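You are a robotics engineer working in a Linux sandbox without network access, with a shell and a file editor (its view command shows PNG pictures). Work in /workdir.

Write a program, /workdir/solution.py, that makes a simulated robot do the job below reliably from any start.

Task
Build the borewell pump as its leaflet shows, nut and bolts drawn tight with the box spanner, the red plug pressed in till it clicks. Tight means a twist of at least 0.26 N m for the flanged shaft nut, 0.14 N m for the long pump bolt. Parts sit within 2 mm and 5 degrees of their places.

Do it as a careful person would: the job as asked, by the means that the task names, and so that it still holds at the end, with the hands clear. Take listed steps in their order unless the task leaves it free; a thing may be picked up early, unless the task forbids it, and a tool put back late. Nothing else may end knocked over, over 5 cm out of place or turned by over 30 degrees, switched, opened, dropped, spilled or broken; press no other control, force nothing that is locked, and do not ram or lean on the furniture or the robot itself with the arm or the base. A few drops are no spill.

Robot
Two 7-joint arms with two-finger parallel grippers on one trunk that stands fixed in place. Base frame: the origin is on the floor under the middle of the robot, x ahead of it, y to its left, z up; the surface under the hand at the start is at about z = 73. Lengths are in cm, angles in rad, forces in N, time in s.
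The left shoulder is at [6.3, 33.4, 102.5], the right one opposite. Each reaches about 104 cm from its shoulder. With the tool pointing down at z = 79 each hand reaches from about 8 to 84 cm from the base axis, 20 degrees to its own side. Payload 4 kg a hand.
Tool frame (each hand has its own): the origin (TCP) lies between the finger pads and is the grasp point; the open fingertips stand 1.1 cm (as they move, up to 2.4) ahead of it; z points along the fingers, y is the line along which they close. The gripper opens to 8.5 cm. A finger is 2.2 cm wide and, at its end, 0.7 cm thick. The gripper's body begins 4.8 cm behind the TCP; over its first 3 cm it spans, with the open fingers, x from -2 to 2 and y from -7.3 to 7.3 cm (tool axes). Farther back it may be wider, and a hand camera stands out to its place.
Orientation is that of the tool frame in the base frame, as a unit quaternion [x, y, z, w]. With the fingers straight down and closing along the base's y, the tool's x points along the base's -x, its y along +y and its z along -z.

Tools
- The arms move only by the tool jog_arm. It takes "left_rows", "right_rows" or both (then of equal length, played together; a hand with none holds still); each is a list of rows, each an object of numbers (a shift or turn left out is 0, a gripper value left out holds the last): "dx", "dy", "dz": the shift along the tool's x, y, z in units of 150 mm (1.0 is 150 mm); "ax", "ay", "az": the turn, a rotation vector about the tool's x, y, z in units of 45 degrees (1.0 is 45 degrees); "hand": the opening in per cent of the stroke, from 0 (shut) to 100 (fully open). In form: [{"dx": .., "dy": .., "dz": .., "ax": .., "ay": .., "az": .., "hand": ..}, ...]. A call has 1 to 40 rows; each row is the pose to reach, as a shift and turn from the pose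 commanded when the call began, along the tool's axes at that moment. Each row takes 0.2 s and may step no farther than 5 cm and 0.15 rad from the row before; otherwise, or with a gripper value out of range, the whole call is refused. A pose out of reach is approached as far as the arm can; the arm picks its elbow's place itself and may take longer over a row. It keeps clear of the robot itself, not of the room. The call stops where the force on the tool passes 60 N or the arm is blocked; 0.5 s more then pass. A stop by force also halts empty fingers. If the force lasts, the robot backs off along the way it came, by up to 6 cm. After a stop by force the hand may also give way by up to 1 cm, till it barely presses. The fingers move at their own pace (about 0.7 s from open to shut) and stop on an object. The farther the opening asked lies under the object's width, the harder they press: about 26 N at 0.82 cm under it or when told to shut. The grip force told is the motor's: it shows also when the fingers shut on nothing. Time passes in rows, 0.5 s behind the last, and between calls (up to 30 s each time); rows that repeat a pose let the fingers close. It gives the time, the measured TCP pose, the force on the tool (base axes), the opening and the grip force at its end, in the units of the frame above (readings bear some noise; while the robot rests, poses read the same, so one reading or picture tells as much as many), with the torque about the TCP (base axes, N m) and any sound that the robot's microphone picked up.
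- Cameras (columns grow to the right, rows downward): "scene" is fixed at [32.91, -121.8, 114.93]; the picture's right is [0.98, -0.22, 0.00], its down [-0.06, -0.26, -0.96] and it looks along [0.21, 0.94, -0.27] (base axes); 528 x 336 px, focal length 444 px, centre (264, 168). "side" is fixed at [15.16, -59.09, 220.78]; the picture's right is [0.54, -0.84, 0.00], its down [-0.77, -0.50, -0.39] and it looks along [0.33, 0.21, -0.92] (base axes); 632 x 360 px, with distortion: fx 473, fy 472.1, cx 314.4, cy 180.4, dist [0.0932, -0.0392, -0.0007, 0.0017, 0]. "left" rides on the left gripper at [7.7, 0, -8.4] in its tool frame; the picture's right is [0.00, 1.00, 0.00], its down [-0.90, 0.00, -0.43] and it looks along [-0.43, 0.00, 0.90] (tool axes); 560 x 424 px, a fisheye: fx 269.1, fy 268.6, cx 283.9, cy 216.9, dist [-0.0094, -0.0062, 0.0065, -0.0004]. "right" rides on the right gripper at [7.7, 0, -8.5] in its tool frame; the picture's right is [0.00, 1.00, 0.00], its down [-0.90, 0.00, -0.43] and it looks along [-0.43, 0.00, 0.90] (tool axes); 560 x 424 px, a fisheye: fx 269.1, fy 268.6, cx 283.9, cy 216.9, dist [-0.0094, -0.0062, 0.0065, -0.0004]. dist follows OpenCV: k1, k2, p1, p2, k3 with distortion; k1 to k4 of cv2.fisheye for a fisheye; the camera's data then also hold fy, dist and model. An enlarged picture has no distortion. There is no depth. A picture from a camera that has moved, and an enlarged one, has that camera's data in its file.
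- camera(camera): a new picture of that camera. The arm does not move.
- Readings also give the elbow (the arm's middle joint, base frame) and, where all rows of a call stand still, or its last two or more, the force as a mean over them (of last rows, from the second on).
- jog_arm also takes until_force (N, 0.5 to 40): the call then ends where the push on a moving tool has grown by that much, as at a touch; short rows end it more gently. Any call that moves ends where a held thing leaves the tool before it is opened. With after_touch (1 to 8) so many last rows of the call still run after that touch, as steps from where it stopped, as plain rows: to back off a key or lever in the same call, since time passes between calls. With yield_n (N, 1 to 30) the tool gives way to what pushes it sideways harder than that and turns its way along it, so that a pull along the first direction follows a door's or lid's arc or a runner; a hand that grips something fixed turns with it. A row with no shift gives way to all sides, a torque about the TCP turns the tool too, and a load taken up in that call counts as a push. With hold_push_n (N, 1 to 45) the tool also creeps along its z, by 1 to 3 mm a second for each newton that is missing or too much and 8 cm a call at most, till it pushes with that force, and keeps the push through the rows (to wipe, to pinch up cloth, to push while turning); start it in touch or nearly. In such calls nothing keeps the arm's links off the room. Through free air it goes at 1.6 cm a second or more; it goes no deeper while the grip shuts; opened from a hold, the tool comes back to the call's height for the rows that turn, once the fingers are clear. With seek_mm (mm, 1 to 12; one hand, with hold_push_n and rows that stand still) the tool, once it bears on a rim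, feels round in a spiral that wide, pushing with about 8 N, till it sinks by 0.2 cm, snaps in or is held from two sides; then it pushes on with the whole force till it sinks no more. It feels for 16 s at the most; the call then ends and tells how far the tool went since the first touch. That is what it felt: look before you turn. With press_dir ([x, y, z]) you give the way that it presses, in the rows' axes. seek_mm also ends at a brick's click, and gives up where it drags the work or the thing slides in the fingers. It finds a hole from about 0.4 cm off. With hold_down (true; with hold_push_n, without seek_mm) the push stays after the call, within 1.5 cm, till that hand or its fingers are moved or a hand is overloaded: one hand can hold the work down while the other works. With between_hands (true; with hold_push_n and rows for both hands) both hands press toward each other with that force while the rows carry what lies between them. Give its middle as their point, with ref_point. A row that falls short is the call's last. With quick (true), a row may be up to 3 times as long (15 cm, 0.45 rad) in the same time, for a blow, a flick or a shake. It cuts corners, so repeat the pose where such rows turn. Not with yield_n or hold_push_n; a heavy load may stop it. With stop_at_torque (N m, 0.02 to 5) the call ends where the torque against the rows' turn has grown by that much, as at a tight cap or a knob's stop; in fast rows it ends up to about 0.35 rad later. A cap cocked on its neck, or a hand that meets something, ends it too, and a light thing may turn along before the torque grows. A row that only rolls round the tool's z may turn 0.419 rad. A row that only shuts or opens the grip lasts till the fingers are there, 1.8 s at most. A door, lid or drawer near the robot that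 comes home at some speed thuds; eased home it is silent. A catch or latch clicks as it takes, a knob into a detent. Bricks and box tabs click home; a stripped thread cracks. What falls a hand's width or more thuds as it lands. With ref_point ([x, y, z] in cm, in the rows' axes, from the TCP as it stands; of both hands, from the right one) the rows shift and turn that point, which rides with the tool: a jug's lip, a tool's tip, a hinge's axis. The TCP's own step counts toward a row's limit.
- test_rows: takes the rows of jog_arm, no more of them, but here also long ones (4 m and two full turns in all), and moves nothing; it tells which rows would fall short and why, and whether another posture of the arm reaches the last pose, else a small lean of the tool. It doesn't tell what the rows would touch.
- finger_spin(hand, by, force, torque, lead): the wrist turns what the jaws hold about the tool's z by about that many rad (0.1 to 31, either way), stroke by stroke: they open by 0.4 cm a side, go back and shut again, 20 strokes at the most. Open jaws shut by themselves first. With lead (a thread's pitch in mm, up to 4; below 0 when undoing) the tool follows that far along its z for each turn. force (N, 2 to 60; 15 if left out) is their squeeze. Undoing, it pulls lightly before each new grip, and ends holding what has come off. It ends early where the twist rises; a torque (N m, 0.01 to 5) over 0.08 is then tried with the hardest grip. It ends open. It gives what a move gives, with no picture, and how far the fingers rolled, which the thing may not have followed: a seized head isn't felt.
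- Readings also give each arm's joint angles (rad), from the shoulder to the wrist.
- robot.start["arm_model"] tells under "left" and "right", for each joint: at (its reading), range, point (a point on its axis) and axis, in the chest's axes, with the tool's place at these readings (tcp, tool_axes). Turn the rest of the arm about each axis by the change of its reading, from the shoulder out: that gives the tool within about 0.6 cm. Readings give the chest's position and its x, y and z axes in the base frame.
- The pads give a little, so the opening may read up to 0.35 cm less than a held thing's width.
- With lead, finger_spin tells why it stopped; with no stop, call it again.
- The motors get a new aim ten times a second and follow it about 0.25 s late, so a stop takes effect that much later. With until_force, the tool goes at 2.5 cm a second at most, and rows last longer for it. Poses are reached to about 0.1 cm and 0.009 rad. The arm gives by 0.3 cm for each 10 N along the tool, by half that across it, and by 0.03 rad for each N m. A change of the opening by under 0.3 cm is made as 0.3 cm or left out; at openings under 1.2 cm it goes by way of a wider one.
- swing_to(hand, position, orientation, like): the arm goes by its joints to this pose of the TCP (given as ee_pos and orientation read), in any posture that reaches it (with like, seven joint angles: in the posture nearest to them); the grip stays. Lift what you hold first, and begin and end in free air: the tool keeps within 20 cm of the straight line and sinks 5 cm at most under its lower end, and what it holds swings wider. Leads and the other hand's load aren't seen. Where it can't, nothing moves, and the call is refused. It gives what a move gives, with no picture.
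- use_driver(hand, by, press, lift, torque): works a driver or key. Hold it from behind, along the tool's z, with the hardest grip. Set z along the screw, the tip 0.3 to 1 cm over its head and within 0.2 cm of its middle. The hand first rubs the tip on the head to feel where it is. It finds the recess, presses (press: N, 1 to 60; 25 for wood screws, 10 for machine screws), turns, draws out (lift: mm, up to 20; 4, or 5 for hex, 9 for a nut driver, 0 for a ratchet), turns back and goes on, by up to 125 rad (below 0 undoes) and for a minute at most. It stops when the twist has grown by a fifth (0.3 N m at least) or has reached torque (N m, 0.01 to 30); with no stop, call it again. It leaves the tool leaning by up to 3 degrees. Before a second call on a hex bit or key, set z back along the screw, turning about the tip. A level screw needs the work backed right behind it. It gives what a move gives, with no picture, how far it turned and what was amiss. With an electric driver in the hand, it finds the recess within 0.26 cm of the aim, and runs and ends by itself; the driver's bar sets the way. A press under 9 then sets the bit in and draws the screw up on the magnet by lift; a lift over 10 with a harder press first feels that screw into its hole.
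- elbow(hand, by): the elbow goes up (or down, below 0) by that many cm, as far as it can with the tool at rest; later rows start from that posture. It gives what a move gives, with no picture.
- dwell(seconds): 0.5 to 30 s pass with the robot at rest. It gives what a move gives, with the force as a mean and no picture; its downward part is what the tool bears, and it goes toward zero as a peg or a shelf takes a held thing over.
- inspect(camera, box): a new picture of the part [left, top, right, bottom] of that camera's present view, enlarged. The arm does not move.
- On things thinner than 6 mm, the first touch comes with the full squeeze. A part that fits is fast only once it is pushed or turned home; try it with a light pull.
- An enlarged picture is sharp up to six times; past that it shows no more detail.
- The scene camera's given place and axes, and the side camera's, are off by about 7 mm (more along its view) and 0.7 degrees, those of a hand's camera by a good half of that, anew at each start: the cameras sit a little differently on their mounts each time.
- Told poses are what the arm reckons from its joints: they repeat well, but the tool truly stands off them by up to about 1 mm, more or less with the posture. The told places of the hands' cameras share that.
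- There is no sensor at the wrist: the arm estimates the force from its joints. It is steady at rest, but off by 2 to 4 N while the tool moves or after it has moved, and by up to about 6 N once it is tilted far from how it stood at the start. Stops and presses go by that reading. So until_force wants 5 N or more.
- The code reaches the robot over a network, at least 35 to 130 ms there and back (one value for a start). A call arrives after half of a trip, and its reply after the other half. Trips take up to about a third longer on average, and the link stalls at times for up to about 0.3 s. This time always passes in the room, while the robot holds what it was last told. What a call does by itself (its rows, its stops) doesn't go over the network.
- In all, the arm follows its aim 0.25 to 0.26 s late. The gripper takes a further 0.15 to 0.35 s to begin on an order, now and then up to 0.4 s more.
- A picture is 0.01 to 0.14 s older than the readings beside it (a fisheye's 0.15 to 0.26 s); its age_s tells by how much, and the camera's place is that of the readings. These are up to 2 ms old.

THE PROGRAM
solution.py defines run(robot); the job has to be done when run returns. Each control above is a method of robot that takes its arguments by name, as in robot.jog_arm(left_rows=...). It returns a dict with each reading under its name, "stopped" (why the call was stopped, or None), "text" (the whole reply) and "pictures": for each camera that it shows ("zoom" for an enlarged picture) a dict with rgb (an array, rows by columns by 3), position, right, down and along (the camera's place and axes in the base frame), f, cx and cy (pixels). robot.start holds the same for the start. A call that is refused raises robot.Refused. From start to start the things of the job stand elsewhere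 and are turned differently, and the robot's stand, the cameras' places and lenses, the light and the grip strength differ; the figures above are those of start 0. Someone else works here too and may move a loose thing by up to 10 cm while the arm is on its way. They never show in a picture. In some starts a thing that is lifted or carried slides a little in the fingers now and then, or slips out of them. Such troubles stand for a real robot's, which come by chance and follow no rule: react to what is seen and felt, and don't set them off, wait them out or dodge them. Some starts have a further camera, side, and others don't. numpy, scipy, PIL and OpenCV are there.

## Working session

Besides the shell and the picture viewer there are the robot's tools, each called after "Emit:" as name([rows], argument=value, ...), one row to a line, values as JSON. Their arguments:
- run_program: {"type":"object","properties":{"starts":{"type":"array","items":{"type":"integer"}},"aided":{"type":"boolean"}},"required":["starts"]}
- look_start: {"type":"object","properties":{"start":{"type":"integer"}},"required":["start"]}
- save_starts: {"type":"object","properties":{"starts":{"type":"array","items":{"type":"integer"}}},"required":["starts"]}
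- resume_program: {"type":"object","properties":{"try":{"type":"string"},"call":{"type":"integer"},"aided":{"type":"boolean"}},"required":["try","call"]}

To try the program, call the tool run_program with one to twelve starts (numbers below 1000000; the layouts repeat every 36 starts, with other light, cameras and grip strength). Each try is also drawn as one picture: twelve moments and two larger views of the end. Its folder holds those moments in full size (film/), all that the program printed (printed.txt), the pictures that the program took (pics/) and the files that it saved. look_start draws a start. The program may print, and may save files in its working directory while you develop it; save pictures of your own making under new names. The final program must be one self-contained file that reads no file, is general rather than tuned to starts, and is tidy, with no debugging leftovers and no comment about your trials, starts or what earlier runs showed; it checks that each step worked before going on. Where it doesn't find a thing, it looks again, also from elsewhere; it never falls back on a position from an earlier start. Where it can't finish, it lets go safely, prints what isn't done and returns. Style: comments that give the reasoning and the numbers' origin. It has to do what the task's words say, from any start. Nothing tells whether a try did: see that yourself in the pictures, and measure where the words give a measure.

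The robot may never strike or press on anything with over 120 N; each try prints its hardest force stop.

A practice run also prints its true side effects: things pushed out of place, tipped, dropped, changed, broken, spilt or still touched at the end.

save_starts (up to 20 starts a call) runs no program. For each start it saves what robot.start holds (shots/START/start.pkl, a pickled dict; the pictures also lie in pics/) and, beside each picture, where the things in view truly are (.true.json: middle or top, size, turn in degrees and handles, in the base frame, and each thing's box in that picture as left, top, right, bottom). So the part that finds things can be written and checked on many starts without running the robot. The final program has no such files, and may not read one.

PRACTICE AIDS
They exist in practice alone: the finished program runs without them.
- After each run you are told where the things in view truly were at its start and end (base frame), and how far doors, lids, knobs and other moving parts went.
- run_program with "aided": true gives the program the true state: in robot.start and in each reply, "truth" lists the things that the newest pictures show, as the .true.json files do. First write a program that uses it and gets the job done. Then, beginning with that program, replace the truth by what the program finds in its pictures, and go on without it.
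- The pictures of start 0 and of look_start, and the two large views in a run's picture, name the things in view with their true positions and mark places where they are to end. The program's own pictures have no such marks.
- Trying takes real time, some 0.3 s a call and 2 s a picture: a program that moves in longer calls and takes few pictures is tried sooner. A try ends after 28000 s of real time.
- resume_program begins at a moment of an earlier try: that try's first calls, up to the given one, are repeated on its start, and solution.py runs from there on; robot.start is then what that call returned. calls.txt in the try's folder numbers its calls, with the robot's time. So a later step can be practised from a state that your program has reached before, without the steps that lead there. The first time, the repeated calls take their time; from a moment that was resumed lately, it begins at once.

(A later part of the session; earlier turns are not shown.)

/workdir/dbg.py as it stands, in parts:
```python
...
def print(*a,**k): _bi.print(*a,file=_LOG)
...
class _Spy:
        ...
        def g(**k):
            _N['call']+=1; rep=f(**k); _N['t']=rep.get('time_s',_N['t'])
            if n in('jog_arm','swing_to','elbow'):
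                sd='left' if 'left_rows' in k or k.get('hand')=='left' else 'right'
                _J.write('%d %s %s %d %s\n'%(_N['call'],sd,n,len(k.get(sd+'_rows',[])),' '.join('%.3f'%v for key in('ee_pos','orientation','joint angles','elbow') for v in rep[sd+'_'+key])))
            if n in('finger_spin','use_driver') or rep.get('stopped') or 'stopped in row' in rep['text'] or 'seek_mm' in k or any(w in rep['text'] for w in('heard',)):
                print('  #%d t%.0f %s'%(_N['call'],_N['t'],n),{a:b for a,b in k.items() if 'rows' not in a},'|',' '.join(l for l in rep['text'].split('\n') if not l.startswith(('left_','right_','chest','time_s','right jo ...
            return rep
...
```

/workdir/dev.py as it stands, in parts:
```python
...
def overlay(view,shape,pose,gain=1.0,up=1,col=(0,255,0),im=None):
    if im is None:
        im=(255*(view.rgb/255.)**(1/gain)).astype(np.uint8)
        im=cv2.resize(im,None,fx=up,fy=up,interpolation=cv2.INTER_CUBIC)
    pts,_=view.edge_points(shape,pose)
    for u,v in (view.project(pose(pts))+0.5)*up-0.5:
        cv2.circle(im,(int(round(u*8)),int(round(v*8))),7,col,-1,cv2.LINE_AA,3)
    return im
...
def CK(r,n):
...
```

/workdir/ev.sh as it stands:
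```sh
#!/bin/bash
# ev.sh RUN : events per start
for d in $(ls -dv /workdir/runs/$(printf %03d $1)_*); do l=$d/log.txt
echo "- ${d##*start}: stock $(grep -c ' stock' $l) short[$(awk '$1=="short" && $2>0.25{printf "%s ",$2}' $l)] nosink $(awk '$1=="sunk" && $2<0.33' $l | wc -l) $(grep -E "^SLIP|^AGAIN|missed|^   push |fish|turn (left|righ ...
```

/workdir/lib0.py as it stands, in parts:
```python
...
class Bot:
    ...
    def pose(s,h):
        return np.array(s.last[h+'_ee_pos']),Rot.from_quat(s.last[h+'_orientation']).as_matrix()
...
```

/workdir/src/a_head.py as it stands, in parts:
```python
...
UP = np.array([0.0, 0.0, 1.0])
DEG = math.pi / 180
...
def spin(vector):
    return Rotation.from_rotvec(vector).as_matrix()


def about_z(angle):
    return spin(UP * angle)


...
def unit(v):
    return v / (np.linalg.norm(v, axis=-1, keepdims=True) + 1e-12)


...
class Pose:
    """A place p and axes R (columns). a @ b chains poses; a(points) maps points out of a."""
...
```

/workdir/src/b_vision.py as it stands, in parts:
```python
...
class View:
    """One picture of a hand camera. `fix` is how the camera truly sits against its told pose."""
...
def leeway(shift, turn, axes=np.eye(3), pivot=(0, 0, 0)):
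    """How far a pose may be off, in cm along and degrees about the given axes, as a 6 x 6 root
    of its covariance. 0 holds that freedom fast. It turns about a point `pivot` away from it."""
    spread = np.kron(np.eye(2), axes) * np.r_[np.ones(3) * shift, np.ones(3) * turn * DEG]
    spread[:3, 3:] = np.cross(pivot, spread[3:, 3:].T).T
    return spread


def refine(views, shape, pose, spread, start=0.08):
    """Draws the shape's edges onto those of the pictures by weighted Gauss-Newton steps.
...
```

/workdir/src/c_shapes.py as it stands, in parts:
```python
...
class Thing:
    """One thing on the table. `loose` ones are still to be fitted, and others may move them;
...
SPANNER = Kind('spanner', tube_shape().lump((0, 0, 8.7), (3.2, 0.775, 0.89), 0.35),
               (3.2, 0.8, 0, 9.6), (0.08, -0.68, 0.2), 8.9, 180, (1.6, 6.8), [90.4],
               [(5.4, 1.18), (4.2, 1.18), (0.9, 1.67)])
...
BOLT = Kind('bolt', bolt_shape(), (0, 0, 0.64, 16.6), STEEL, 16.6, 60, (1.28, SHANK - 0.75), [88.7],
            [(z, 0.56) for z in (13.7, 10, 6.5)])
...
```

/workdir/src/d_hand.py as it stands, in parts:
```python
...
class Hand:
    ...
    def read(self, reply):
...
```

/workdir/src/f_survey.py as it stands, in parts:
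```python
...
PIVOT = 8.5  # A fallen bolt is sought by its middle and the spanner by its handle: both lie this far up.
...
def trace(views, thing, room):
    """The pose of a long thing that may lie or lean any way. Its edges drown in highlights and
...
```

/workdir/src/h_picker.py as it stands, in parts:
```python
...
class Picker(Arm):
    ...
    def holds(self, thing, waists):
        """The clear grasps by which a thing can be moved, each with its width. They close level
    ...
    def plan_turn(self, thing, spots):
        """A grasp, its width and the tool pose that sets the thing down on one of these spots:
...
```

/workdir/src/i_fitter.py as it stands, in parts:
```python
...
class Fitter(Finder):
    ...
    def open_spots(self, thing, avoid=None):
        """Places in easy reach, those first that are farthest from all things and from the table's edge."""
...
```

```bash
cd /workdir; ./ev.sh 82; echo; awk '/== bowl 3/{f=1} f' runs/082_start62/log.txt | grep -v "^  File\|^    \S\|~~" | cut -c1-190 | head -40; echo ======64; awk '/== first bolt/{f=1} f' runs/082_start64/log.txt | grep -v "^  File\|^    \S\|~~\|swung\|wound" | cut -c1-170 | head -60
```

```text
- 62: stock 2 short[] nosink 0  missed 4.92 ; turn left sleeve 0 -> 0; fish impeller ;AGAIN me, hand.delivery(hand.load.pose, home.moved(4.8 * UP), 0), (BOLT_HOLE, home), 0.3);AGAIN ^^^;AGAIN ^^^;Stopped: there is no clear way for the arm. Not done: impeller 4, bowl 4, sleeve, shaft nut, tighten the nut, spanner back after the nut, valve body, poppet, discharge head, first bolt, second bolt, tighten the first bolt, tighten the 
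- 64: stock 2 short[15.83 15.07 15.18 15.16 15.07 15.02 15.04 15.09 14.86 15.19 14.92 15.14 ] nosink 0 AGAIN Traceback (most recent call last):;SLIP bolt does not stay on its thread ; turn right bolt 149 -> 89; missed 0.0 ;AGAIN Traceback (most recent call last):;AGAIN Traceback (most recent call last):;Stopped: the bolt does not go down. Not done: first bolt, second bolt, tighten the first bolt, tighten the second bolt, spanner back after the bolts, plug, press the plug.;
- 68: stock 2 short[] nosink 0  turn left poppet 0 -> 0;SLIP poppet;

== bowl 3 at call 274 t 536
   study impeller 1:0.65:173 1:0.63:163 19:0.43:17 175:0.37:-9 16:0.28:-10
  #278,282 study impeller 0.65 tilt 1 mid [77.58 -0.57 73.76] low -0.21
   study sleeve 2:0.59:100 13:0.41:30 14:0.38:26 14:0.33:9 14:0.27:-17
  #286,290 study sleeve 0.59 tilt 2 mid [77.56  9.54 73.44] low -0.15
   turn left sleeve tilt 0 -> 0 lean 30 -> 30 head -79 turn 90 at [53.764  4.172] drop 0.0
   wound [-1.52  0.98 -1.83  1.66  0.76  1.32  0.44]
   swung [-0.56  0.48 -0.06  1.28 -0.39  1.2   1.21] off 0.01
   swung [-0.76  0.26 -0.04  1.68 -0.47  1.18  1.6 ] off 0.02
   study impeller 0:0.69:191 0:0.68:185 19:0.51:56 176:0.40:24 17:0.46:17
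  #317,321 study impeller 0.69 tilt 0 mid [77.64 -0.53 73.68] low -0.29
   plan bolt cost 3.2 lean -30 turn 160
   fish impeller [77.638 -0.531 72.96 ] [6.894 1.216 0.   ]
   plan bolt cost 3.2 lean -30 turn 160
  #325 examine BOLT 0.64 d [-0.11 -0.04 -0.05 -1.41  1.61  0.32] sd [0.13 0.02 0.05 0.09 0.48 0.91]
   plan bolt cost 5.2 lean -28 turn 160
  #333 held BOLT 0.69 d [ 0.17  0.07  0.05  0.2  -1.35 -1.75] sd [0.02 0.   0.04 0.04 0.22 1.17]
  #335 sight IMPELLER 0.63 d [-0.08 -0.05 -0.09  0.    0.    0.  ] sd [0.01 0.   0.03 0.   0.   0.  ]
   short -0.03 [-1.5 -0.7 -0.7]
   TEST [ 0.49  1.35 -0.2   0.03  0.46  1.33  2.6 ] right hand would fall short: row 2 (row 2: joint 4 at its end (1 is at the shoulder); short by 3.5 cm and 0.0 rad; another posture of the 
   TEST [ 0.49  1.35 -0.2   0.03  0.46  1.33  2.6 ] right hand would fall short: row 2 (row 2: joint 4 at its end (1 is at the shoulder); short by 3.5 cm and 0.0 rad; another posture of the 
   TEST [ 0.49  1.35 -0.2   0.03  0.46  1.33  2.6 ] right hand would fall short: row 2 (row 2: joint 4 at its end (1 is at the shoulder); short by 3.5 cm and 0.0 rad; another posture of the 
   TEST [ 0.49  1.35 -0.2   0.03  0.46  1.33  2.6 ] right hand would fall short: row 2 (row 2: joint 4 at its end (1 is at the shoulder); short by 3.5 cm and 0.0 rad; another posture of the 
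   TEST [ 0.49  1.35 -0.2   0.03  0.46  1.33  2.6 ] right hand would fall short: row 2 (row 2: joint 4 at its end (1 is at the shoulder); short by 3.5 cm and 0.0 rad; another posture of the 
   TEST [ 0.49  1.35 -0.2   0.03  0.46  1.33  2.6 ] right hand would fall short: row 2 (row 2: joint 4 at its end (1 is at the shoulder); short by 3.5 cm and 0.0 rad; another posture of the 
   TEST [ 0.49  1.35 -0.2   0.03  0.46  1.33  2.6 ] right hand would fall short: row 2 (row 2: joint 4 at its end (1 is at the shoulder); short by 3.5 cm and 0.0 rad; another posture of the 
   TEST [ 0.49  1.35 -0.2   0.03  0.46  1.33  2.6 ] right hand would fall short: row 2 (row 2: joint 4 at its end (1 is at the shoulder); short by 3.5 cm and 0.0 rad; another posture of the 
   TEST [ 0.49  1.35 -0.2   0.03  0.46  1.33  2.6 ] right hand would fall short: row 2 (row 2: joint 4 at its end (1 is at the shoulder); short by 3.5 cm and 0.0 rad; another posture of the 
   TEST [ 0.49  1.35 -0.2   0.03  0.46  1.33  2.6 ] right hand would fall short: row 2 (row 2: joint 4 at its end (1 is at the shoulder); short by 3.5 cm and 0.0 rad; another posture of the 
   TEST [ 0.49  1.35 -0.2   0.03  0.46  1.33  2.6 ] right hand would fall short: row 2 (row 2: joint 4 at its end (1 is at the shoulder); short by 3.5 cm and 0.0 rad; another posture of the 
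   TEST [ 0.49  1.35 -0.2   0.03  0.46  1.33  2.6 ] right hand would fall short: row 2 (row 2: joint 4 at its end (1 is at the shoulder); short by 3.5 cm and 0.0 rad; another posture of the 
AGAIN me, hand.delivery(hand.load.pose, home.moved(4.8 * UP), 0), (BOLT_HOLE, home), 0.3)
<run_path>.Blocked: there is no clear way for the arm
 there is no clear way for the arm [84.029  0.643 90.909]
   TEST [ 0.49  1.35 -0.2   0.03  0.46  1.33  2.6 ] right hand would fall short: row 2 (row 2: joint 4 at its end (1 is at the shoulder); short by 3.5 cm and 0.0 rad; another posture of the 
   TEST [ 0.49  1.35 -0.2   0.03  0.46  1.33  2.6 ] right hand would fall short: row 2 (row 2: joint 4 at its end (1 is at the shoulder); short by 3.5 cm and 0.0 rad; another posture of the 
   TEST [ 0.49  1.35 -0.2   0.03  0.46  1.33  2.6 ] right hand would fall short: row 2 (row 2: joint 4 at its end (1 is at the shoulder); short by 3.5 cm and 0.0 rad; another posture of the 
   TEST [ 0.49  1.35 -0.2   0.03  0.46  1.33  2.6 ] right hand would fall short: row 2 (row 2: joint 4 at its end (1 is at the shoulder); short by 3.5 cm and 0.0 rad; another posture of the 
   TEST [ 0.49  1.35 -0.2   0.03  0.46  1.33  2.6 ] right hand would fall short: row 2 (row 2: joint 4 at its end (1 is at the shoulder); short by 3.5 cm and 0.0 rad; another posture of the 
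   TEST [ 0.49  1.35 -0.2   0.03  0.46  1.33  2.6 ] right hand would fall short: row 2 (row 2: joint 4 at its end (1 is at the shoulder); short by 3.5 cm and 0.0 rad; another posture of the 
======64
```

```bash
cd /workdir && awk '/== poppet/{f=1} f' runs/082_start64/log.txt | grep -v "^  File\|^    \S\|~~\|swung\|wound\|TEST\|until_force" | cut -c1-150 | head -64; grep -n "t[0-9]* .*left the tool\|thud" runs/082_start64/log.txt | cut -c1-160
```

```text
== poppet at call 414 t 980
   plan head cost 0.5 lean 30 turn 91
  #418 examine HEAD 0.74 d [-0.03  0.03 -0.06  0.    0.   -7.24] sd [0.   0.   0.02 0.   0.   0.11]
   plan head cost 0.5 lean 30 turn 91
  #426 held HEAD 0.70 d [-0.04 -0.07 -0.03  0.12  0.16  0.21] sd [0.02 0.01 0.02 0.25 0.25 0.18]
  #426 sight pump 0.53 d [ 0.03 -0.05  0.04  0.    0.    0.  ] sd [0.01 0.01 0.03 0.   0.   0.  ]
   short -0.09 [-3.3  0.9  0.6]
  #433 check pump 0.60 d [ 0.01 -0.02 -0.03  0.    0.    0.  ] sd [0.01 0.01 0.03 0.   0.   0.  ]
  #433 check HEAD 0.71 d [ 0.04  0.04 -0.   -0.3   0.06 -0.22] sd [0.01 0.01 0.02 0.13 0.16 0.1 ]
== discharge head at call 433 t 1020
   plan bolt cost 1.7 lean -20 turn 120
  #437 examine BOLT 0.61 d [-0.06  0.07 -0.01 -1.29  1.53 -0.05] sd [0.11 0.06 0.05 0.22 0.41 0.79]
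   plan bolt cost 3.7 lean -19 turn 130
  #445 held BOLT 0.67 d [ 0.05 -0.13  0.1  -1.14 -0.46  1.2 ] sd [0.01 0.01 0.04 0.11 0.12 1.06]
  #447 sight EYE 0.69 d [ 0.14 -0.02  0.    0.    0.    0.  ] sd [0.01 0.01 0.05 0.   0.   0.  ]
   short -0.03 [-2.3  1.3  1.2]
  #455 examine BOLT 0.61 d [-0.1  -0.02  0.04  0.18  1.15  1.  ] sd [0.01 0.01 0.04 0.06 0.06 0.56]
  #458 examine BOLT 0.61 d [-0.01 -0.03  0.06 -0.16  0.13 -0.42] sd [0.03 0.04 0.04 0.13 0.12 0.55]
  #460 t1145 finger_spin {'hand': 'right', 'by': 31, 'lead': 1.0, 'torque': 0.05} | fingers rolled: 16.581 strokes: 6 F [-2.5, -0.9, 1.6] T [0.37, -0.
   z [ 57.95 -26.09  94.53]
  #462 t1216 finger_spin {'hand': 'right', 'by': 31, 'lead': 1.0, 'torque': 0.05} | fingers rolled: 15.708 strokes: 6 F [-1.9, 0.3, 0.8] T [-0.02, -0.
   z [ 57.84 -26.2   94.37]
  #464 t1288 finger_spin {'hand': 'right', 'by': 31, 'lead': 1.0, 'torque': 0.05} | fingers rolled: 15.708 strokes: 6 F [0.5, 1.1, 1.1] T [0.21, -0.21
   z [ 57.68 -26.    94.23]
  #466 t1359 finger_spin {'hand': 'right', 'by': 31, 'lead': 1.0, 'torque': 0.05} | fingers rolled: 15.708 strokes: 6 F [-0.2, 1.3, 1.1] T [0.11, -0.2
   z [ 57.94 -26.11  94.16]
  #468 t1430 finger_spin {'hand': 'right', 'by': 31, 'lead': 1.0, 'torque': 0.05} | fingers rolled: 15.708 strokes: 6 F [0.7, -0.9, 1.7] T [0.43, -0.2
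   z [ 57.83 -26.06  94.09]
  #470 t1502 finger_spin {'hand': 'right', 'by': 31, 'lead': 1.0, 'torque': 0.05} | fingers rolled: 15.708 strokes: 6 F [-0.2, -0.5, 2.4] T [0.28, -0.
   z [ 58.07 -26.13  94.12]
AGAIN Traceback (most recent call last):
<run_path>.Trouble: the thread does not take
 the thread does not take [ 57.978 -26.185  94.155]
   OFF [-0.08  -0.104  0.186  0.044 -0.     1.756] [ 0.71   1.253  1.96   1.328 -1.328  2.047 -3.056] ['time_s: 1506.8', 'left_ee_pos: [42.34, 42.44, 
  #477 examine BOLT 0.47 d [-0.05  0.16 -0.1  -0.01 -0.58  8.51] sd [0.11 0.06 0.05 0.22 0.38 0.83]
   OFF [ 0.214 -0.362  0.213  0.044  0.001  1.601] [ 0.709  1.251  1.958  1.328 -1.326  2.047 -3.065] ['time_s: 1509.5', 'left_ee_pos: [42.34, 42.43, 
  #480 examine BOLT 0.51 d [-0.03 -0.01  0.04 -0.19 -0.11 -0.15] sd [0.04 0.02 0.05 0.08 0.13 0.64]
   OFF [ 0.074 -0.422  2.223  0.044  0.001  1.599] [ 0.71   1.251  1.96   1.333 -1.325  2.047 -3.06 ] ['time_s: 1512.2', 'left_ee_pos: [42.34, 42.43, 
  #482 t1515 finger_spin {'hand': 'right', 'by': 31, 'lead': 1.0, 'torque': 0.05} | fingers rolled: 0.0 strokes: 0 stopped: the jaws are shut, and hol
   z [ 57.76 -26.38  96.98]
SLIP the bolt does not stay on its thread [ 57.76 -26.38  96.98]
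   OFF [ 1.411  6.19  -1.442  0.001 -0.004  0.139] [ 0.269  1.061  1.944  1.321 -1.124  2.051 -3.061] ['time_s: 1523.5', 'left_ee_pos: [42.34, 42.42, 
  #496,500 trace bolt 0.48 tilt 173 mid [ 58.6  -26.76  88.73] low 7.48 axis [ 0.09 -0.07 -0.99]
  #504,508 trace bolt 0.55 tilt 178 mid [ 57.56 -25.68  88.08] low 6.82 axis [-0.03  0.03 -1.  ]
  #512,516 trace bolt 0.97 tilt 149 mid [ 54.58 -21.85  85.44] low 5.09 axis [ 0.29 -0.42 -0.86]
   turn right bolt tilt 149 -> 89 lean -15 -> 46 head -55 turn 60 at [ 44.131 -19.257] drop 1.1
   missed 0.0 [ 0.   0.  -0.7]
   rough bolt 0.23 0.03 [ 63.    -30.2    72.952] [ 63.805 -31.134  78.146] 60
   rough bolt 0.22 0.06 [ 19.8   -42.8    72.952] [ 22.558 -37.923  79.311] 43
   rough bolt 0.21 0.06 [ 66.    -11.2    72.952] [ 57.971 -10.074  77.264] 117
   rough bolt 0.19 0.03 [76.6   -9.8   72.952] [ 75.313 -13.787  79.186] 45
   stock [('plug', 35.2, -36.6)]
   plan bolt cost 0.1 lean -20 turn 130
  #566 examine BOLT 0.61 d [-0.1   0.05 -0.03  1.25 -0.95  0.57] sd [0.12 0.06 0.05 0.2  0.42 0.76]
   plan bolt cost 0.1 lean -20 turn 130
  #574 held BOLT 0.67 d [ 0.27 -0.06  0.1  -0.86 -1.21 -0.04] sd [0.01 0.01 0.04 0.12 0.12 1.1 ]
  #576 sight EYE 0.43 d [ 0.44 -0.14  0.05  0.    0.    0.  ] sd [0.01 0.01 0.05 0.   0.   0.  ]
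   short 15.83 [-2.  -0.1  3.5]
   pull True [-1.2  0.3  0.4] 0.47999999999998977
  #583 held BOLT 0.53 d [ 0.14 -0.24  0.22 -1.35 -1.   -1.83] sd [0.02 0.02 0.06 0.14 0.14 1.7 ]
  #585 sight EYE 0.45 d [ 0.43 -0.13  0.04  0.    0.    0.  ] sd [0.01 0.01 0.05 0.   0.   0.  ]
   short 15.07 [-1.2  1.6  1.4]
   pull True [-2.   0.8 -0.7] 0.4099999999999966
  #592 held BOLT 0.52 d [-0.21  0.04  0.35  0.07  0.71 -4.15] sd [0.01 0.01 0.05 0.14 0.13 1.52]
321:  #684 t1866 jog_arm {} | heard: thud, thud stopped in row 8 (right hand): the held thing left the tool; the commanded pose is now the measured one F [-0.2,
```

```bash
cd /workdir && python3 - <<'E'
import glob,cv2,numpy as np,re
for n,(a,b) in ((64,(540,720)),(68,(500,760))):
    L=[l.split() for l in open(f'runs/081_start{n}/calls.txt') if l[0].isdigit()]
    print(n,[l[0] for l in L if l[3]=='finger_spin'], 'cam',[l[0] for l in L if l[3]=='camera'][:40:7])
print(sorted(glob.glob('runs/081_start68/pics/*'))[:6])
E
```

```text
64 ['314', '316', '318', '1139', '1141', '1143'] cam ['9', '537', '630', '666', '702', '738']
68 ['457', '459', '461', '690', '692', '694', '731', '733', '735'] cam ['8', '144', '389', '493', '768', '820']
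['runs/081_start68/pics/000_left.json', 'runs/081_start68/pics/000_left.png', 'runs/081_start68/pics/000_right.json', 'runs/081_start68/pics/000_right.png', 'runs/081_start68/pics/000_scene.json', 'runs/081_start68/pics/000_scene.png']
```

```bash
cd /workdir && awk '/== discharge/{f=1} /== second/{f=0} f' runs/082_start68/log.txt | grep -E "finger_spin|   z|examine|swung|wound" | cut -c1-130; grep -E "#46[02] " runs/082_start64/log.txt | cut -c1-420;  grep -E "swung|wound" runs/082_start64/log.txt | head -12 | tail -5; cat > pv.py <<'E'
import sys,glob,cv2,numpy as np,json
d=sys.argv[1]; size=int(sys.argv[2]); a,b=int(sys.argv[3]),int(sys.argv[4])
L=[l.split() for l in open(d+'/calls.txt') if l[0].isdigit()]
calls=[int(l[0]) for l in L if l[3] in('camera','inspect')]
fs=[f for f in sorted(glob.glob(d+'/pics/*.png')) if not f.split('/')[-1].startswith('000')]
print(len(calls),len(fs),fs[:2])
ims=[]
for c,f in zip(calls,fs):
    if a<=c<=b:
        im=cv2.imread(f); im=cv2.resize(im,(size,size),interpolation=cv2.INTER_AREA); cv2.putText(im,str(c),(3,14),0,.5,(0,255,255),1); ims.append(im)
c=min(len(ims),max(1,1260//size)); ims+=[0*ims[0]]*(-len(ims)%c)
cv2.imwrite('/workdir/v/a.png',np.vstack([np.hstack(ims[i:i+c]) for i in range(0,len(ims),c)]))
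E
python3 pv.py runs/081_start64 250 425 536
```

```text
  #501 examine BOLT 0.60 d [-0.15  0.02 -0.05 -1.37  1.54 -0.51] sd [0.14 0.01 0.05 0.05 0.49 0.69]
  #519 examine BOLT 0.55 d [-0.01 -0.02  0.06  0.18 -0.02  0.84] sd [0.01 0.05 0.04 0.2  0.03 0.58]
  #522 examine BOLT 0.54 d [-0.01  0.05  0.08 -0.04 -0.03 -0.19] sd [0.01 0.04 0.04 0.15 0.03 0.62]
  #524 t1296 finger_spin {'hand': 'right', 'by': 31, 'lead': 1.0, 'torque': 0.05} | fingers rolled: 17.279 strokes: 6 F [-1.4, -1.
   z [ 57.47 -21.    94.63]
  #526 t1368 finger_spin {'hand': 'right', 'by': 31, 'lead': 1.0, 'torque': 0.05} | fingers rolled: 15.708 strokes: 6 F [-1.3, 0.1
   z [ 57.58 -21.    94.26]
  #528 t1407 finger_spin {'hand': 'right', 'by': 31, 'lead': 1.0, 'torque': 0.05} | fingers rolled: 4.712 strokes: 4 stopped: the 
   z [ 57.47 -21.04  94.39]
   swung [-0.72  0.49 -0.31  1.26  0.41  1.19  2.26] off 0.03
  #539 examine BOLT 0.55 d [-0.04  0.04 -0.05  1.17 -1.36 -0.  ] sd [0.13 0.04 0.05 0.14 0.48 0.73]
  #557 examine BOLT 0.38 d [-0.02 -0.01  0.09 -0.02 -0.14 -2.39] sd [0.01 0.03 0.04 0.11 0.04 0.57]
  #560 examine BOLT 0.38 d [-0.01  0.05  0.08  0.2  -0.2  -2.43] sd [0.01 0.03 0.04 0.11 0.04 0.59]
  #562 t1545 finger_spin {'hand': 'right', 'by': 31, 'lead': 1.0, 'torque': 0.05} | fingers rolled: 17.453 strokes: 6 F [-1.8, -1.
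   z [ 57.45 -28.95  94.5 ]
  #564 t1616 finger_spin {'hand': 'right', 'by': 31, 'lead': 1.0, 'torque': 0.05} | fingers rolled: 15.708 strokes: 6 F [-4.1, -0.
   z [ 57.48 -28.96  94.34]
  #566 t1656 finger_spin {'hand': 'right', 'by': 31, 'lead': 1.0, 'torque': 0.05} | fingers rolled: 3.351 strokes: 4 stopped: the 
   z [ 57.59 -28.99  94.24]
  #460 t1145 finger_spin {'hand': 'right', 'by': 31, 'lead': 1.0, 'torque': 0.05} | fingers rolled: 16.581 strokes: 6 F [-2.5, -0.9, 1.6] T [0.37, -0.54, -0.23] w 1.61
  #462 t1216 finger_spin {'hand': 'right', 'by': 31, 'lead': 1.0, 'torque': 0.05} | fingers rolled: 15.708 strokes: 6 F [-1.9, 0.3, 0.8] T [-0.02, -0.55, -0.07] w 1.61
   swung [-0.56  0.48 -0.07  1.27 -0.38  1.2   1.18] off 0.01
   wound [-0.22  0.69 -0.58  1.35 -3.04 -1.29  1.87]
   swung [-0.52  0.47 -0.    1.23 -0.24  1.54 -1.19] off 0.02
   wound [-2.13  0.23 -1.66  2.13 -0.26  0.99  1.6 ]
   swung [-0.56  0.49 -0.08  1.27 -0.39  1.21  1.23] off 0.01
452 452 ['runs/081_start64/pics/012_right.png', 'runs/081_start64/pics/017_right.png']
```

View /workdir/v/a.png

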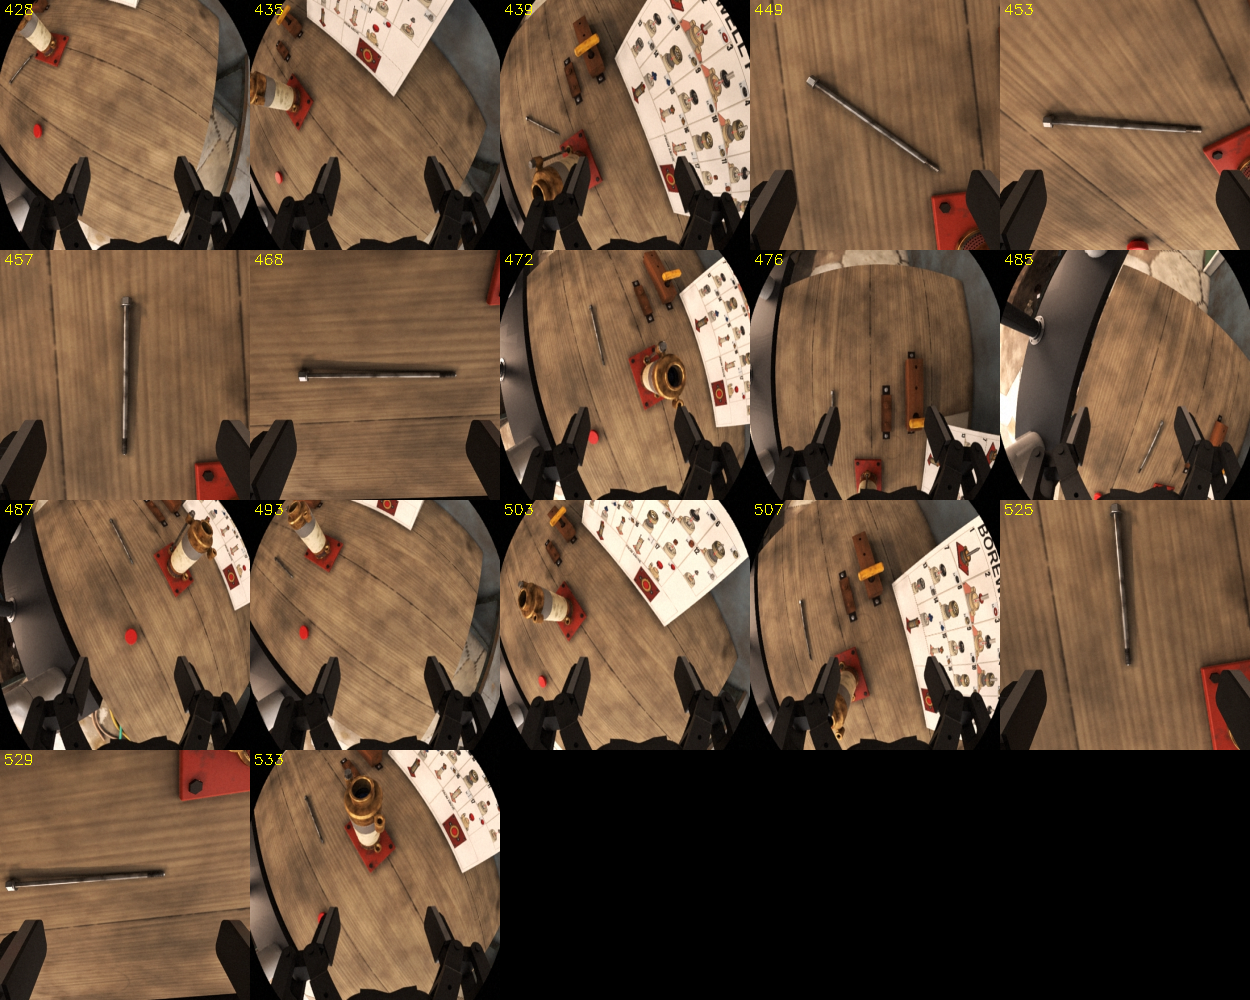

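```bash
cd /workdir && cat > pv.py <<'E'
import sys,glob,cv2,numpy as np,json
d=sys.argv[1]; size=int(sys.argv[2]); a,b=int(sys.argv[3]),int(sys.argv[4])
fs=sorted((int(f.split('/')[-1].split('_')[0]),f) for f in glob.glob(d+'/pics/*.png'))
ims=[]
for c,f in fs:
    if a<=c<=b:
        im=cv2.imread(f); im=cv2.resize(im,(size,size),interpolation=cv2.INTER_AREA); cv2.putText(im,str(c),(3,14),0,.5,(0,255,255),1); ims.append(im)
c=min(len(ims),max(1,1260//size)); ims+=[0*ims[0]]*(-len(ims)%c)
cv2.imwrite('/workdir/v/a.png',np.vstack([np.hstack(ims[i:i+c]) for i in range(0,len(ims),c)]))
E
python3 pv.py runs/081_start64 180 425 545
```

```text
(no output)
```

View /workdir/v/a.png

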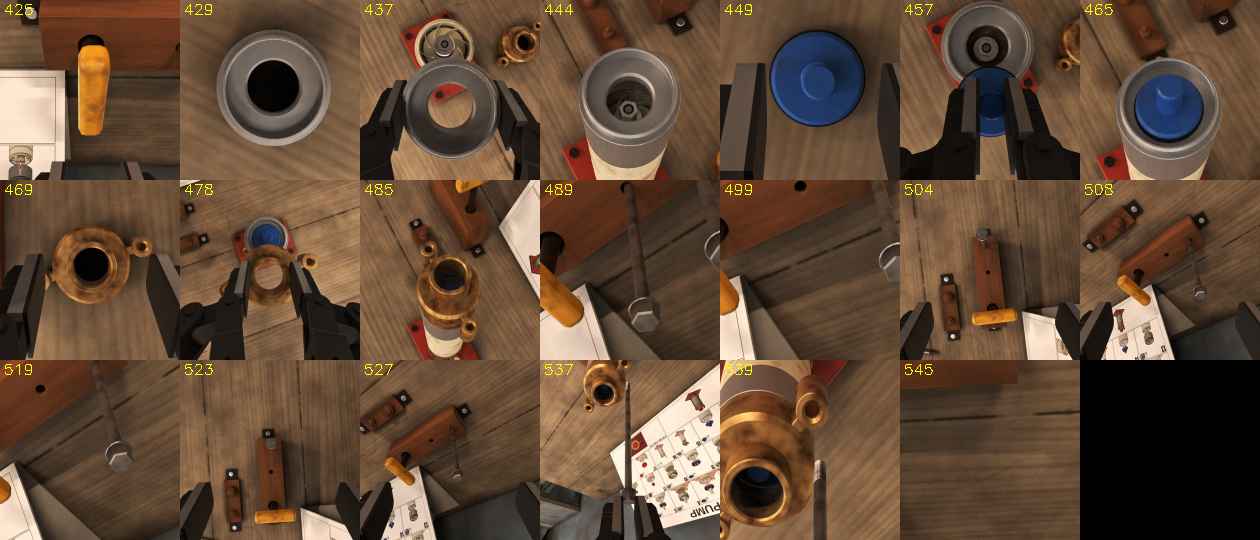

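```bash
cd /workdir && sed -i "s#'/pics/\*.png'#'/pics/*'+(sys.argv[5] if len(sys.argv)>5 else '')+'.png'#" pv.py && python3 pv.py runs/081_start64 140 545 1400 zoom; python3 - <<'E'
L=[l.split() for l in open('/workdir/runs/081_start64/calls.txt') if l[0].isdigit()]
ab={'jog_arm':'j','test_rows':'t','dwell':'','inspect':'I','camera':'C','swing_to':'s','finger_spin':'F'}
s=''
for l in L[545:1420]:
    a=ab.get(l[3],'?'); s+=(a+l[0]+' ' if a=='I' else a)
print(s)
E
```

```text
tjCtjCtjCtjCtjI565 tjjjjjtjI575 tttjjI582 tjI586 tjjsssstjjjjjjtjI604 tjI608 tjjjjtjjjjtjI622 tjI626 tjCtjCtjCtjCtjCtjCtjCtjI658 tjI662 tjCtjCtjCtjCtjCtjCtjCtjI694 tjI698 tjCtjCtjCtjCtjCtjCtjCtjI730 tjI734 tjCtjCtjCtjCtjCtjCtjCtjI766 tjI770 tjCtjCtjCtjCtjCtjCtjCtjjjsstjjI809 tjI813 ttjjsstjCtjCtjCtjCtjCtjCtjCtjCtjCtjCtjCtjCtjCtjCtjI879 tjI883 tjCtjCtjCtjCtjCtjCtjCtjI915 tjI919 tjCtjCtjCtjCtjCtjCtjCtjCtjCtjCtjCtjCtjCtjCtjI979 tjI983 tjCtjCtjCtjjsstjCtjCtjCtjCtjI1020 tjI1024 tjCtjCtjCtjCtjCtjCtjCtjCtjCtjCtjCtjCtjCtjCtjI1084 tjI1088 tjjjjtjjsssstjI1104 I1106 jjjtjI1113 I1115 jjjjtjI1123 I1125 jjjjjjjI1134 jI1137 jFjFjFtjsssstjCtjCtjCtjCtjCtjCtjCtjI1181 tjI1185 tjjjjtjjjjtjI1199 tjI1203 tjCtjCtjCtjCtjCtjCtjCtjI1235 tjI1239 tjCtjCtjCtjCtjCtjCtjCtjI1271 tjI1275 tjCtjCtjCtjCtjCtjCtjCtjCtjCtjCtjjsstjCtjCtjCtjCtjI1340 tjI1344 tjCtjCtjCtjCtjCtjCtjCtjI1376 tjI1380 tjCtjCtjCtjCtjCtjCtjCtjI1412 tjI1416 tjC
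```

View /workdir/v/a.png

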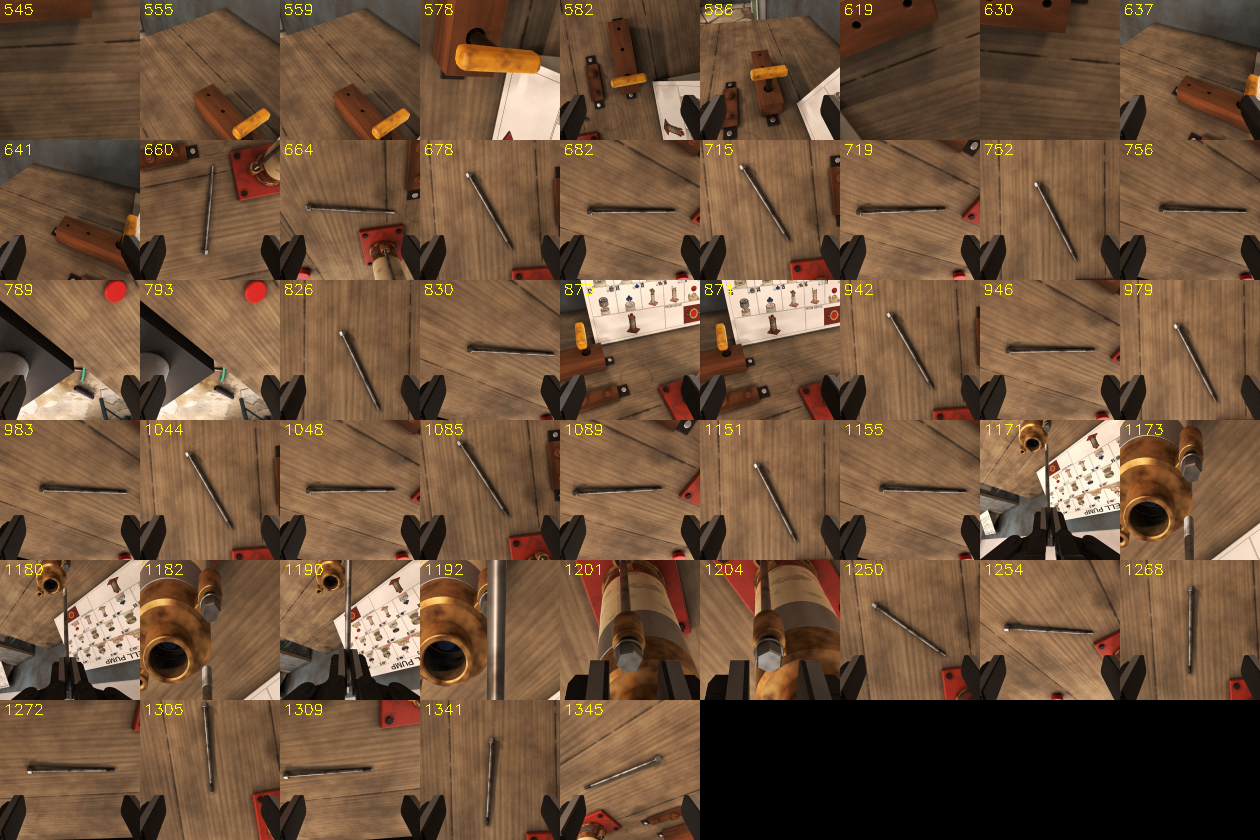

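```bash
cd /workdir && python3 pv.py runs/081_start68 140 395 1000 zoom; sed -n 196,200p src/c_shapes.py; sed -n 87,115p dev.py | cut -c1-220; cat runs/081_start64/pics/678_zoom.json | tr -d ' \n' | cut -c1-500; ls runs/082_start64/ck*; grep -n "class View" -A22 src/b_vision.py
```

```text
# make its colour come out about 1 over that of the wood.
BRIGHT, BLACK, YELLOW = (-2.3, -1.2, 3.5), (-1.2, -1.4, 1.8), (0.2, 1.25, -1.45)
LONG = {BOLT: [((0, 0, 0), (0, 0, SHANK), 0.28, BRIGHT), ((0, 0, SHANK), (0, 0, 16.6), 0.56, BRIGHT)],
        SPANNER: [((0, 0, 0), (0, 0, 2.2), 0.83, BLACK), ((0, 0, 2.2), (0, 0, 7.8), 0.59, BLACK),
                  ((-3.1, 0, 8.7), (3.1, 0, 8.7), 0.95, YELLOW)]}
def LV(f):
    d=pickle.load(open(f if f.endswith('.pkl') else f+'.pkl','rb')); v=View.__new__(View); v.screen=None; v.__dict__.update(d); v.soft={}; v.fields={}
    for k in ('told','cam','tool'):
        if d[k] is not None: setattr(v,k,Pose(*d[k]))
    return v
def truth(k):
    T={}
    for f in glob.glob('/workdir/shots/%d/pics/*.true.json'%k):
        for t in json.load(open(f))['things']: T[(t['name'],tuple(t['centre']))]=t
    return list(T.values())
def RD(r):
    r=str(r); return glob.glob('/workdir/runs/%03d_*%s'%(int(r.split('.')[0]),'start'+r.split('.')[1] if '.' in r else ''))[0]
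def VW(r,n): return LV(RD(r)+'/v%04d'%n)
def FT(r,n,name):
    _,p,R,gp,gR=pickle.load(open(RD(r)+'/f%04d_%s.pkl'%(n,name),'rb')); return Pose(p,R),Pose(gp,gR)
def dd(a,b): return (a.beyond(b)/np.repeat([1,DEG],3)).round(2)
def CK(r,n):
    import base64,zlib
    K={k:v for k,v in globals().items() if isinstance(v,Kind)}
    def dec(x):
        if isinstance(x,list): return [dec(v) for v in x]
        if x[0]=='K': return K[x[1]]
        if x[0]=='V': return x[1]
        if x[0]=='S': return {dec(v) for v in x[1]}
        if x[0]=='D': return {dec(k):dec(v) for k,v in x[1]}
        c=globals()[{'Fitter':'Builder','Arm':'Picker'}.get(x[1],x[1])]; o=c.__new__(c); o.__dict__.update({k:dec(v) for k,v in x[2].items()}); return o
    f=dec(pickle.loads(zlib.decompress(base64.b64decode(open(RD(r)+'/ck%d.txt'%n).read())))[1]); f.hand.room=f.room
    if hasattr(f,'left'): f.left.room=f.room
    return f
{"position":[49.47,-11.65,98.17],"right":[0.9978,-0.0652,0.0019],"down":[-0.0652,-0.9978,0.0065],"along":[0.0015,-0.0066,-1.0],"f":505.0,"cx":266.3,"cy":282.2,"age_s":0.162}
runs/082_start64/ck107.txt
runs/082_start64/ck127.txt
runs/082_start64/ck146.txt
runs/082_start64/ck166.txt
runs/082_start64/ck185.txt
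runs/082_start64/ck205.txt
runs/082_start64/ck224.txt
runs/082_start64/ck244.txt
runs/082_start64/ck271.txt
runs/082_start64/ck290.txt
runs/082_start64/ck317.txt
runs/082_start64/ck358.txt
runs/082_start64/ck376.txt
runs/082_start64/ck395.txt
runs/082_start64/ck414.txt
runs/082_start64/ck433.txt
runs/082_start64/ck5.txt
runs/082_start64/ck74.txt
148:class View:
149-    """One picture of a hand camera. `fix` is how the camera truly sits against its told pose."""
150-
151-    def __init__(self, picture, fix=None, tool=None, opening=8.5):
152-        self.rgb = np.asarray(picture['rgb'])
153-        axes = np.column_stack([picture['right'], picture['down'], picture['along']])
154-        self.told = Pose(picture['position'], Rotation.from_matrix(axes).as_matrix())
155-        self.cam = self.told if fix is None else self.told @ fix
156-        self.f = np.array([picture['f'], picture.get('fy', picture['f'])], float)
157-        # The told centre counts from the corner of the first pixel, arrays from its middle.
158-        self.centre = np.array([picture['cx'], picture['cy']], float) - 0.5
159-        self.dist = picture['dist'] if picture.get('model') == 'fisheye' else None
160-        self.tool, self.opening, self.screen = tool, opening, None  # A screen is a shape and pose in the way.
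161-        self.size = np.array(self.rgb.shape[1::-1])
162-        self.soft, self.fields = {}, {}
163-
164-    def project(self, pts, cam=None):
165-        x = (cam or self.cam).inv()(pts)
166-        if self.dist is None:
167-            return x[..., :2] / np.maximum(x[..., 2:], 0.1) * self.f + self.centre
168-        r = np.hypot(x[..., 0], x[..., 1]) + 1e-9
169-        t = np.arctan2(r, x[..., 2])
170-        t = t * (1 + sum(k * t ** (2 * i + 2) for i, k in enumerate(self.dist)))
```

View /workdir/v/a.png

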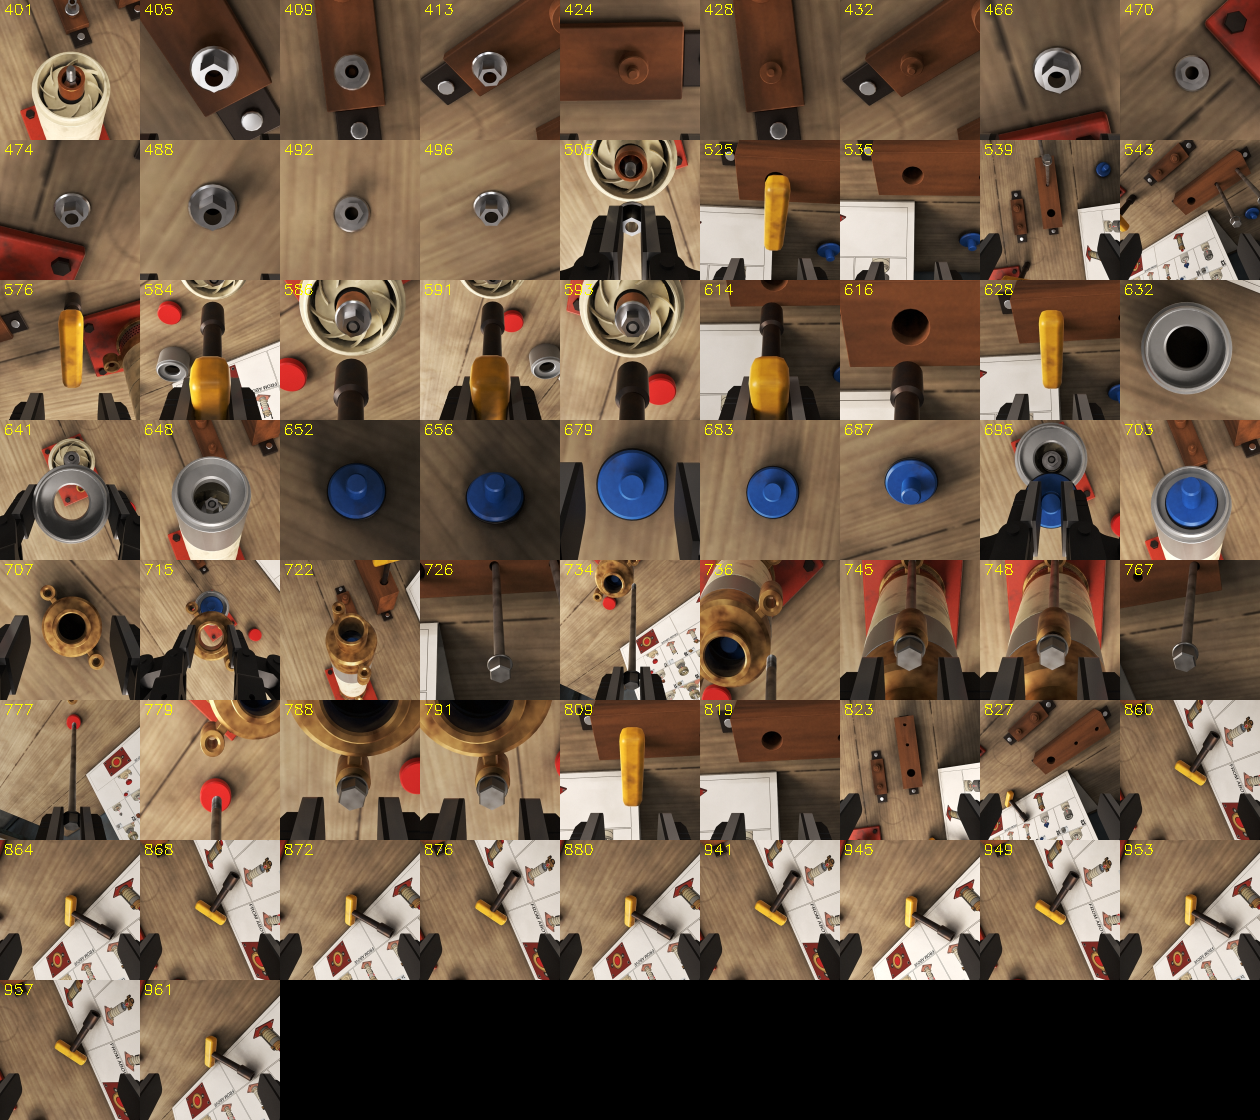

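```bash
cd /workdir && cat > t35.py <<'E'
exec(open('dev.py').read())
def PV(d,n,fix):
    j=json.load(open(f'{d}/pics/{n}_zoom.json')); j['rgb']=cv2.imread(f'{d}/pics/{n}_zoom.png')[...,::-1].copy(); return View(j,fix)
def start(vs):
    a,b=vs; A=np.column_stack([a.cam.R[:,2],-b.cam.R[:,2]])
    def rr(v): return unit(v.cam.R@np.r_[(v.size/2-v.centre)/v.f,1])
    A=np.column_stack([rr(a),-rr(b)]); t=np.linalg.lstsq(A,b.cam.p-a.cam.p,rcond=None)[0]; return a.cam.p+t[0]*rr(a)
if __name__=='__main__' and len(sys.argv)>1:
  f=CK('82.64',433); d='runs/081_start64'; f.room.things=[t for t in f.room.things if t.kind is not BOLT]; ims=[]
  for n in (660,678,715,752,826,942,1151,1250,1268,1305,1341):
    vs=[PV(d,n,f.hand.fix),PV(d,n+4,f.hand.fix)]; p=start(vs); best=None
    for yaw in (0,90):
        R=about_z(yaw*DEG)@spin([0,88.7*DEG,0]); fit=trace(vs,Thing(BOLT,Pose([*p[:2],73.6],R)@Pose(-PIVOT*UP)),f.room)
        if best is None or fit.score>best.score: best=fit
    e=refine(vs,BOLT.shape,best.pose,leeway(0.1,0.5),0.1)
    print(n,'%.2f edge %.2f'%(best.score,e.score),best.pose([0,0,8.3]).round(1),'%.0f'%(best.pose.tilt/DEG),best.pose.R[:,2].round(2)); ims.append(overlay(vs[0],BOLT.shape,best.pose))
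E
timeout 170 python3 t35.py 1 > /tmp/o1.txt 2>&1 &
cat > t36.py <<'E'
exec(open('t35.py').read())
c=max(int(x.split('ck')[-1][:-4]) for x in glob.glob('runs/082_start68/ck*.txt') if int(x.split('ck')[-1][:-4])<570); f=CK('82.68',c); d='runs/081_start68'; print(c)
f.room.things=[t for t in f.room.things if t.kind is not SPANNER]
vs=[PV(d,868,f.hand.fix),PV(d,872,f.hand.fix)]; p=start(vs)
fit=trace(vs,Thing(SPANNER,Pose(p,spin([0,90*DEG,0]))@Pose(-PIVOT*UP)),f.room); print(fit.score,fit.pose.p,fit.pose(PIVOT*UP),fit.pose.tilt/DEG,fit.pose.R[:,0])
th=Thing(SPANNER,fit.pose,loose=True); f.room.things.append(th)
SPANNER.waists=SPANNER.waists+[(8.7,6.4)]
for arm in (f.hand,f.left):
    h=arm.holds(th,SPANNER.waists); print(arm.side,len(h),[(w,round(math.asin(g.R[2,0])/DEG)) for g,w in h[:8]])
    print(arm.plan_turn(th,f.open_spots(th)) is not None)
E
timeout 170 python3 t36.py 2>&1 | tail; wait; cat /tmp/o1.txt; grep -h "trace bolt" runs/0[5-8]*/log.txt | awk '{s=$4; t=$6; k=(t>=87&&t<=90)?"flat":"other"; printf "%s %s\n",k,s}' | sort | awk '{a[$1]=a[$1]" "$2} END{for(k in a)print k,a[k]}'
```

```text
566
0.5505329071057121 [ 81.623 -22.425  79.948] [ 76.239 -25.847  74.332] 131.3618324313119 [ 0.538 -0.843 -0.002]
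right 0 []
False
left 0 []
False
660 0.54 edge 0.36 [ 52.4 -17.6  73.5] 89 [-0.96  0.28  0.02]
678 0.42 edge 0.45 [ 49.6 -12.   73.6] 89 [-0.44  0.9   0.02]
715 0.42 edge 0.31 [ 49.5 -12.   73.5] 89 [-0.44  0.9   0.02]
752 0.39 edge 0.32 [ 49.6 -12.1  73.5] 89 [-0.44  0.9   0.02]
826 0.39 edge 0.34 [ 49.5 -12.1  73.5] 89 [-0.44  0.9   0.02]
942 0.43 edge 0.33 [ 49.5 -12.   73.5] 89 [-0.44  0.9   0.02]
1151 0.43 edge 0.32 [ 49.5 -12.   73.5] 89 [-0.44  0.9   0.02]
1250 0.44 edge 0.46 [ 47.9 -15.3  73.6] 89 [-0.74  0.67  0.02]
1268 0.35 edge 0.35 [ 46.1 -13.6  73.5] 89 [0.08 1.   0.02]
1305 0.41 edge 0.32 [ 46.1 -13.6  73.5] 89 [0.07 1.   0.02]
1341 0.40 edge 0.32 [ 46.  -13.6  73.6] 89 [0.08 1.   0.02]
other  0.20 0.22 0.26 0.27 0.33 0.36 0.44 0.47 0.48 0.50 0.51 0.53 0.55 0.55 0.57 0.58 0.59 0.61 0.70 0.91 0.95 0.97 0.99 1.00
flat  0.62 0.66 0.71
```

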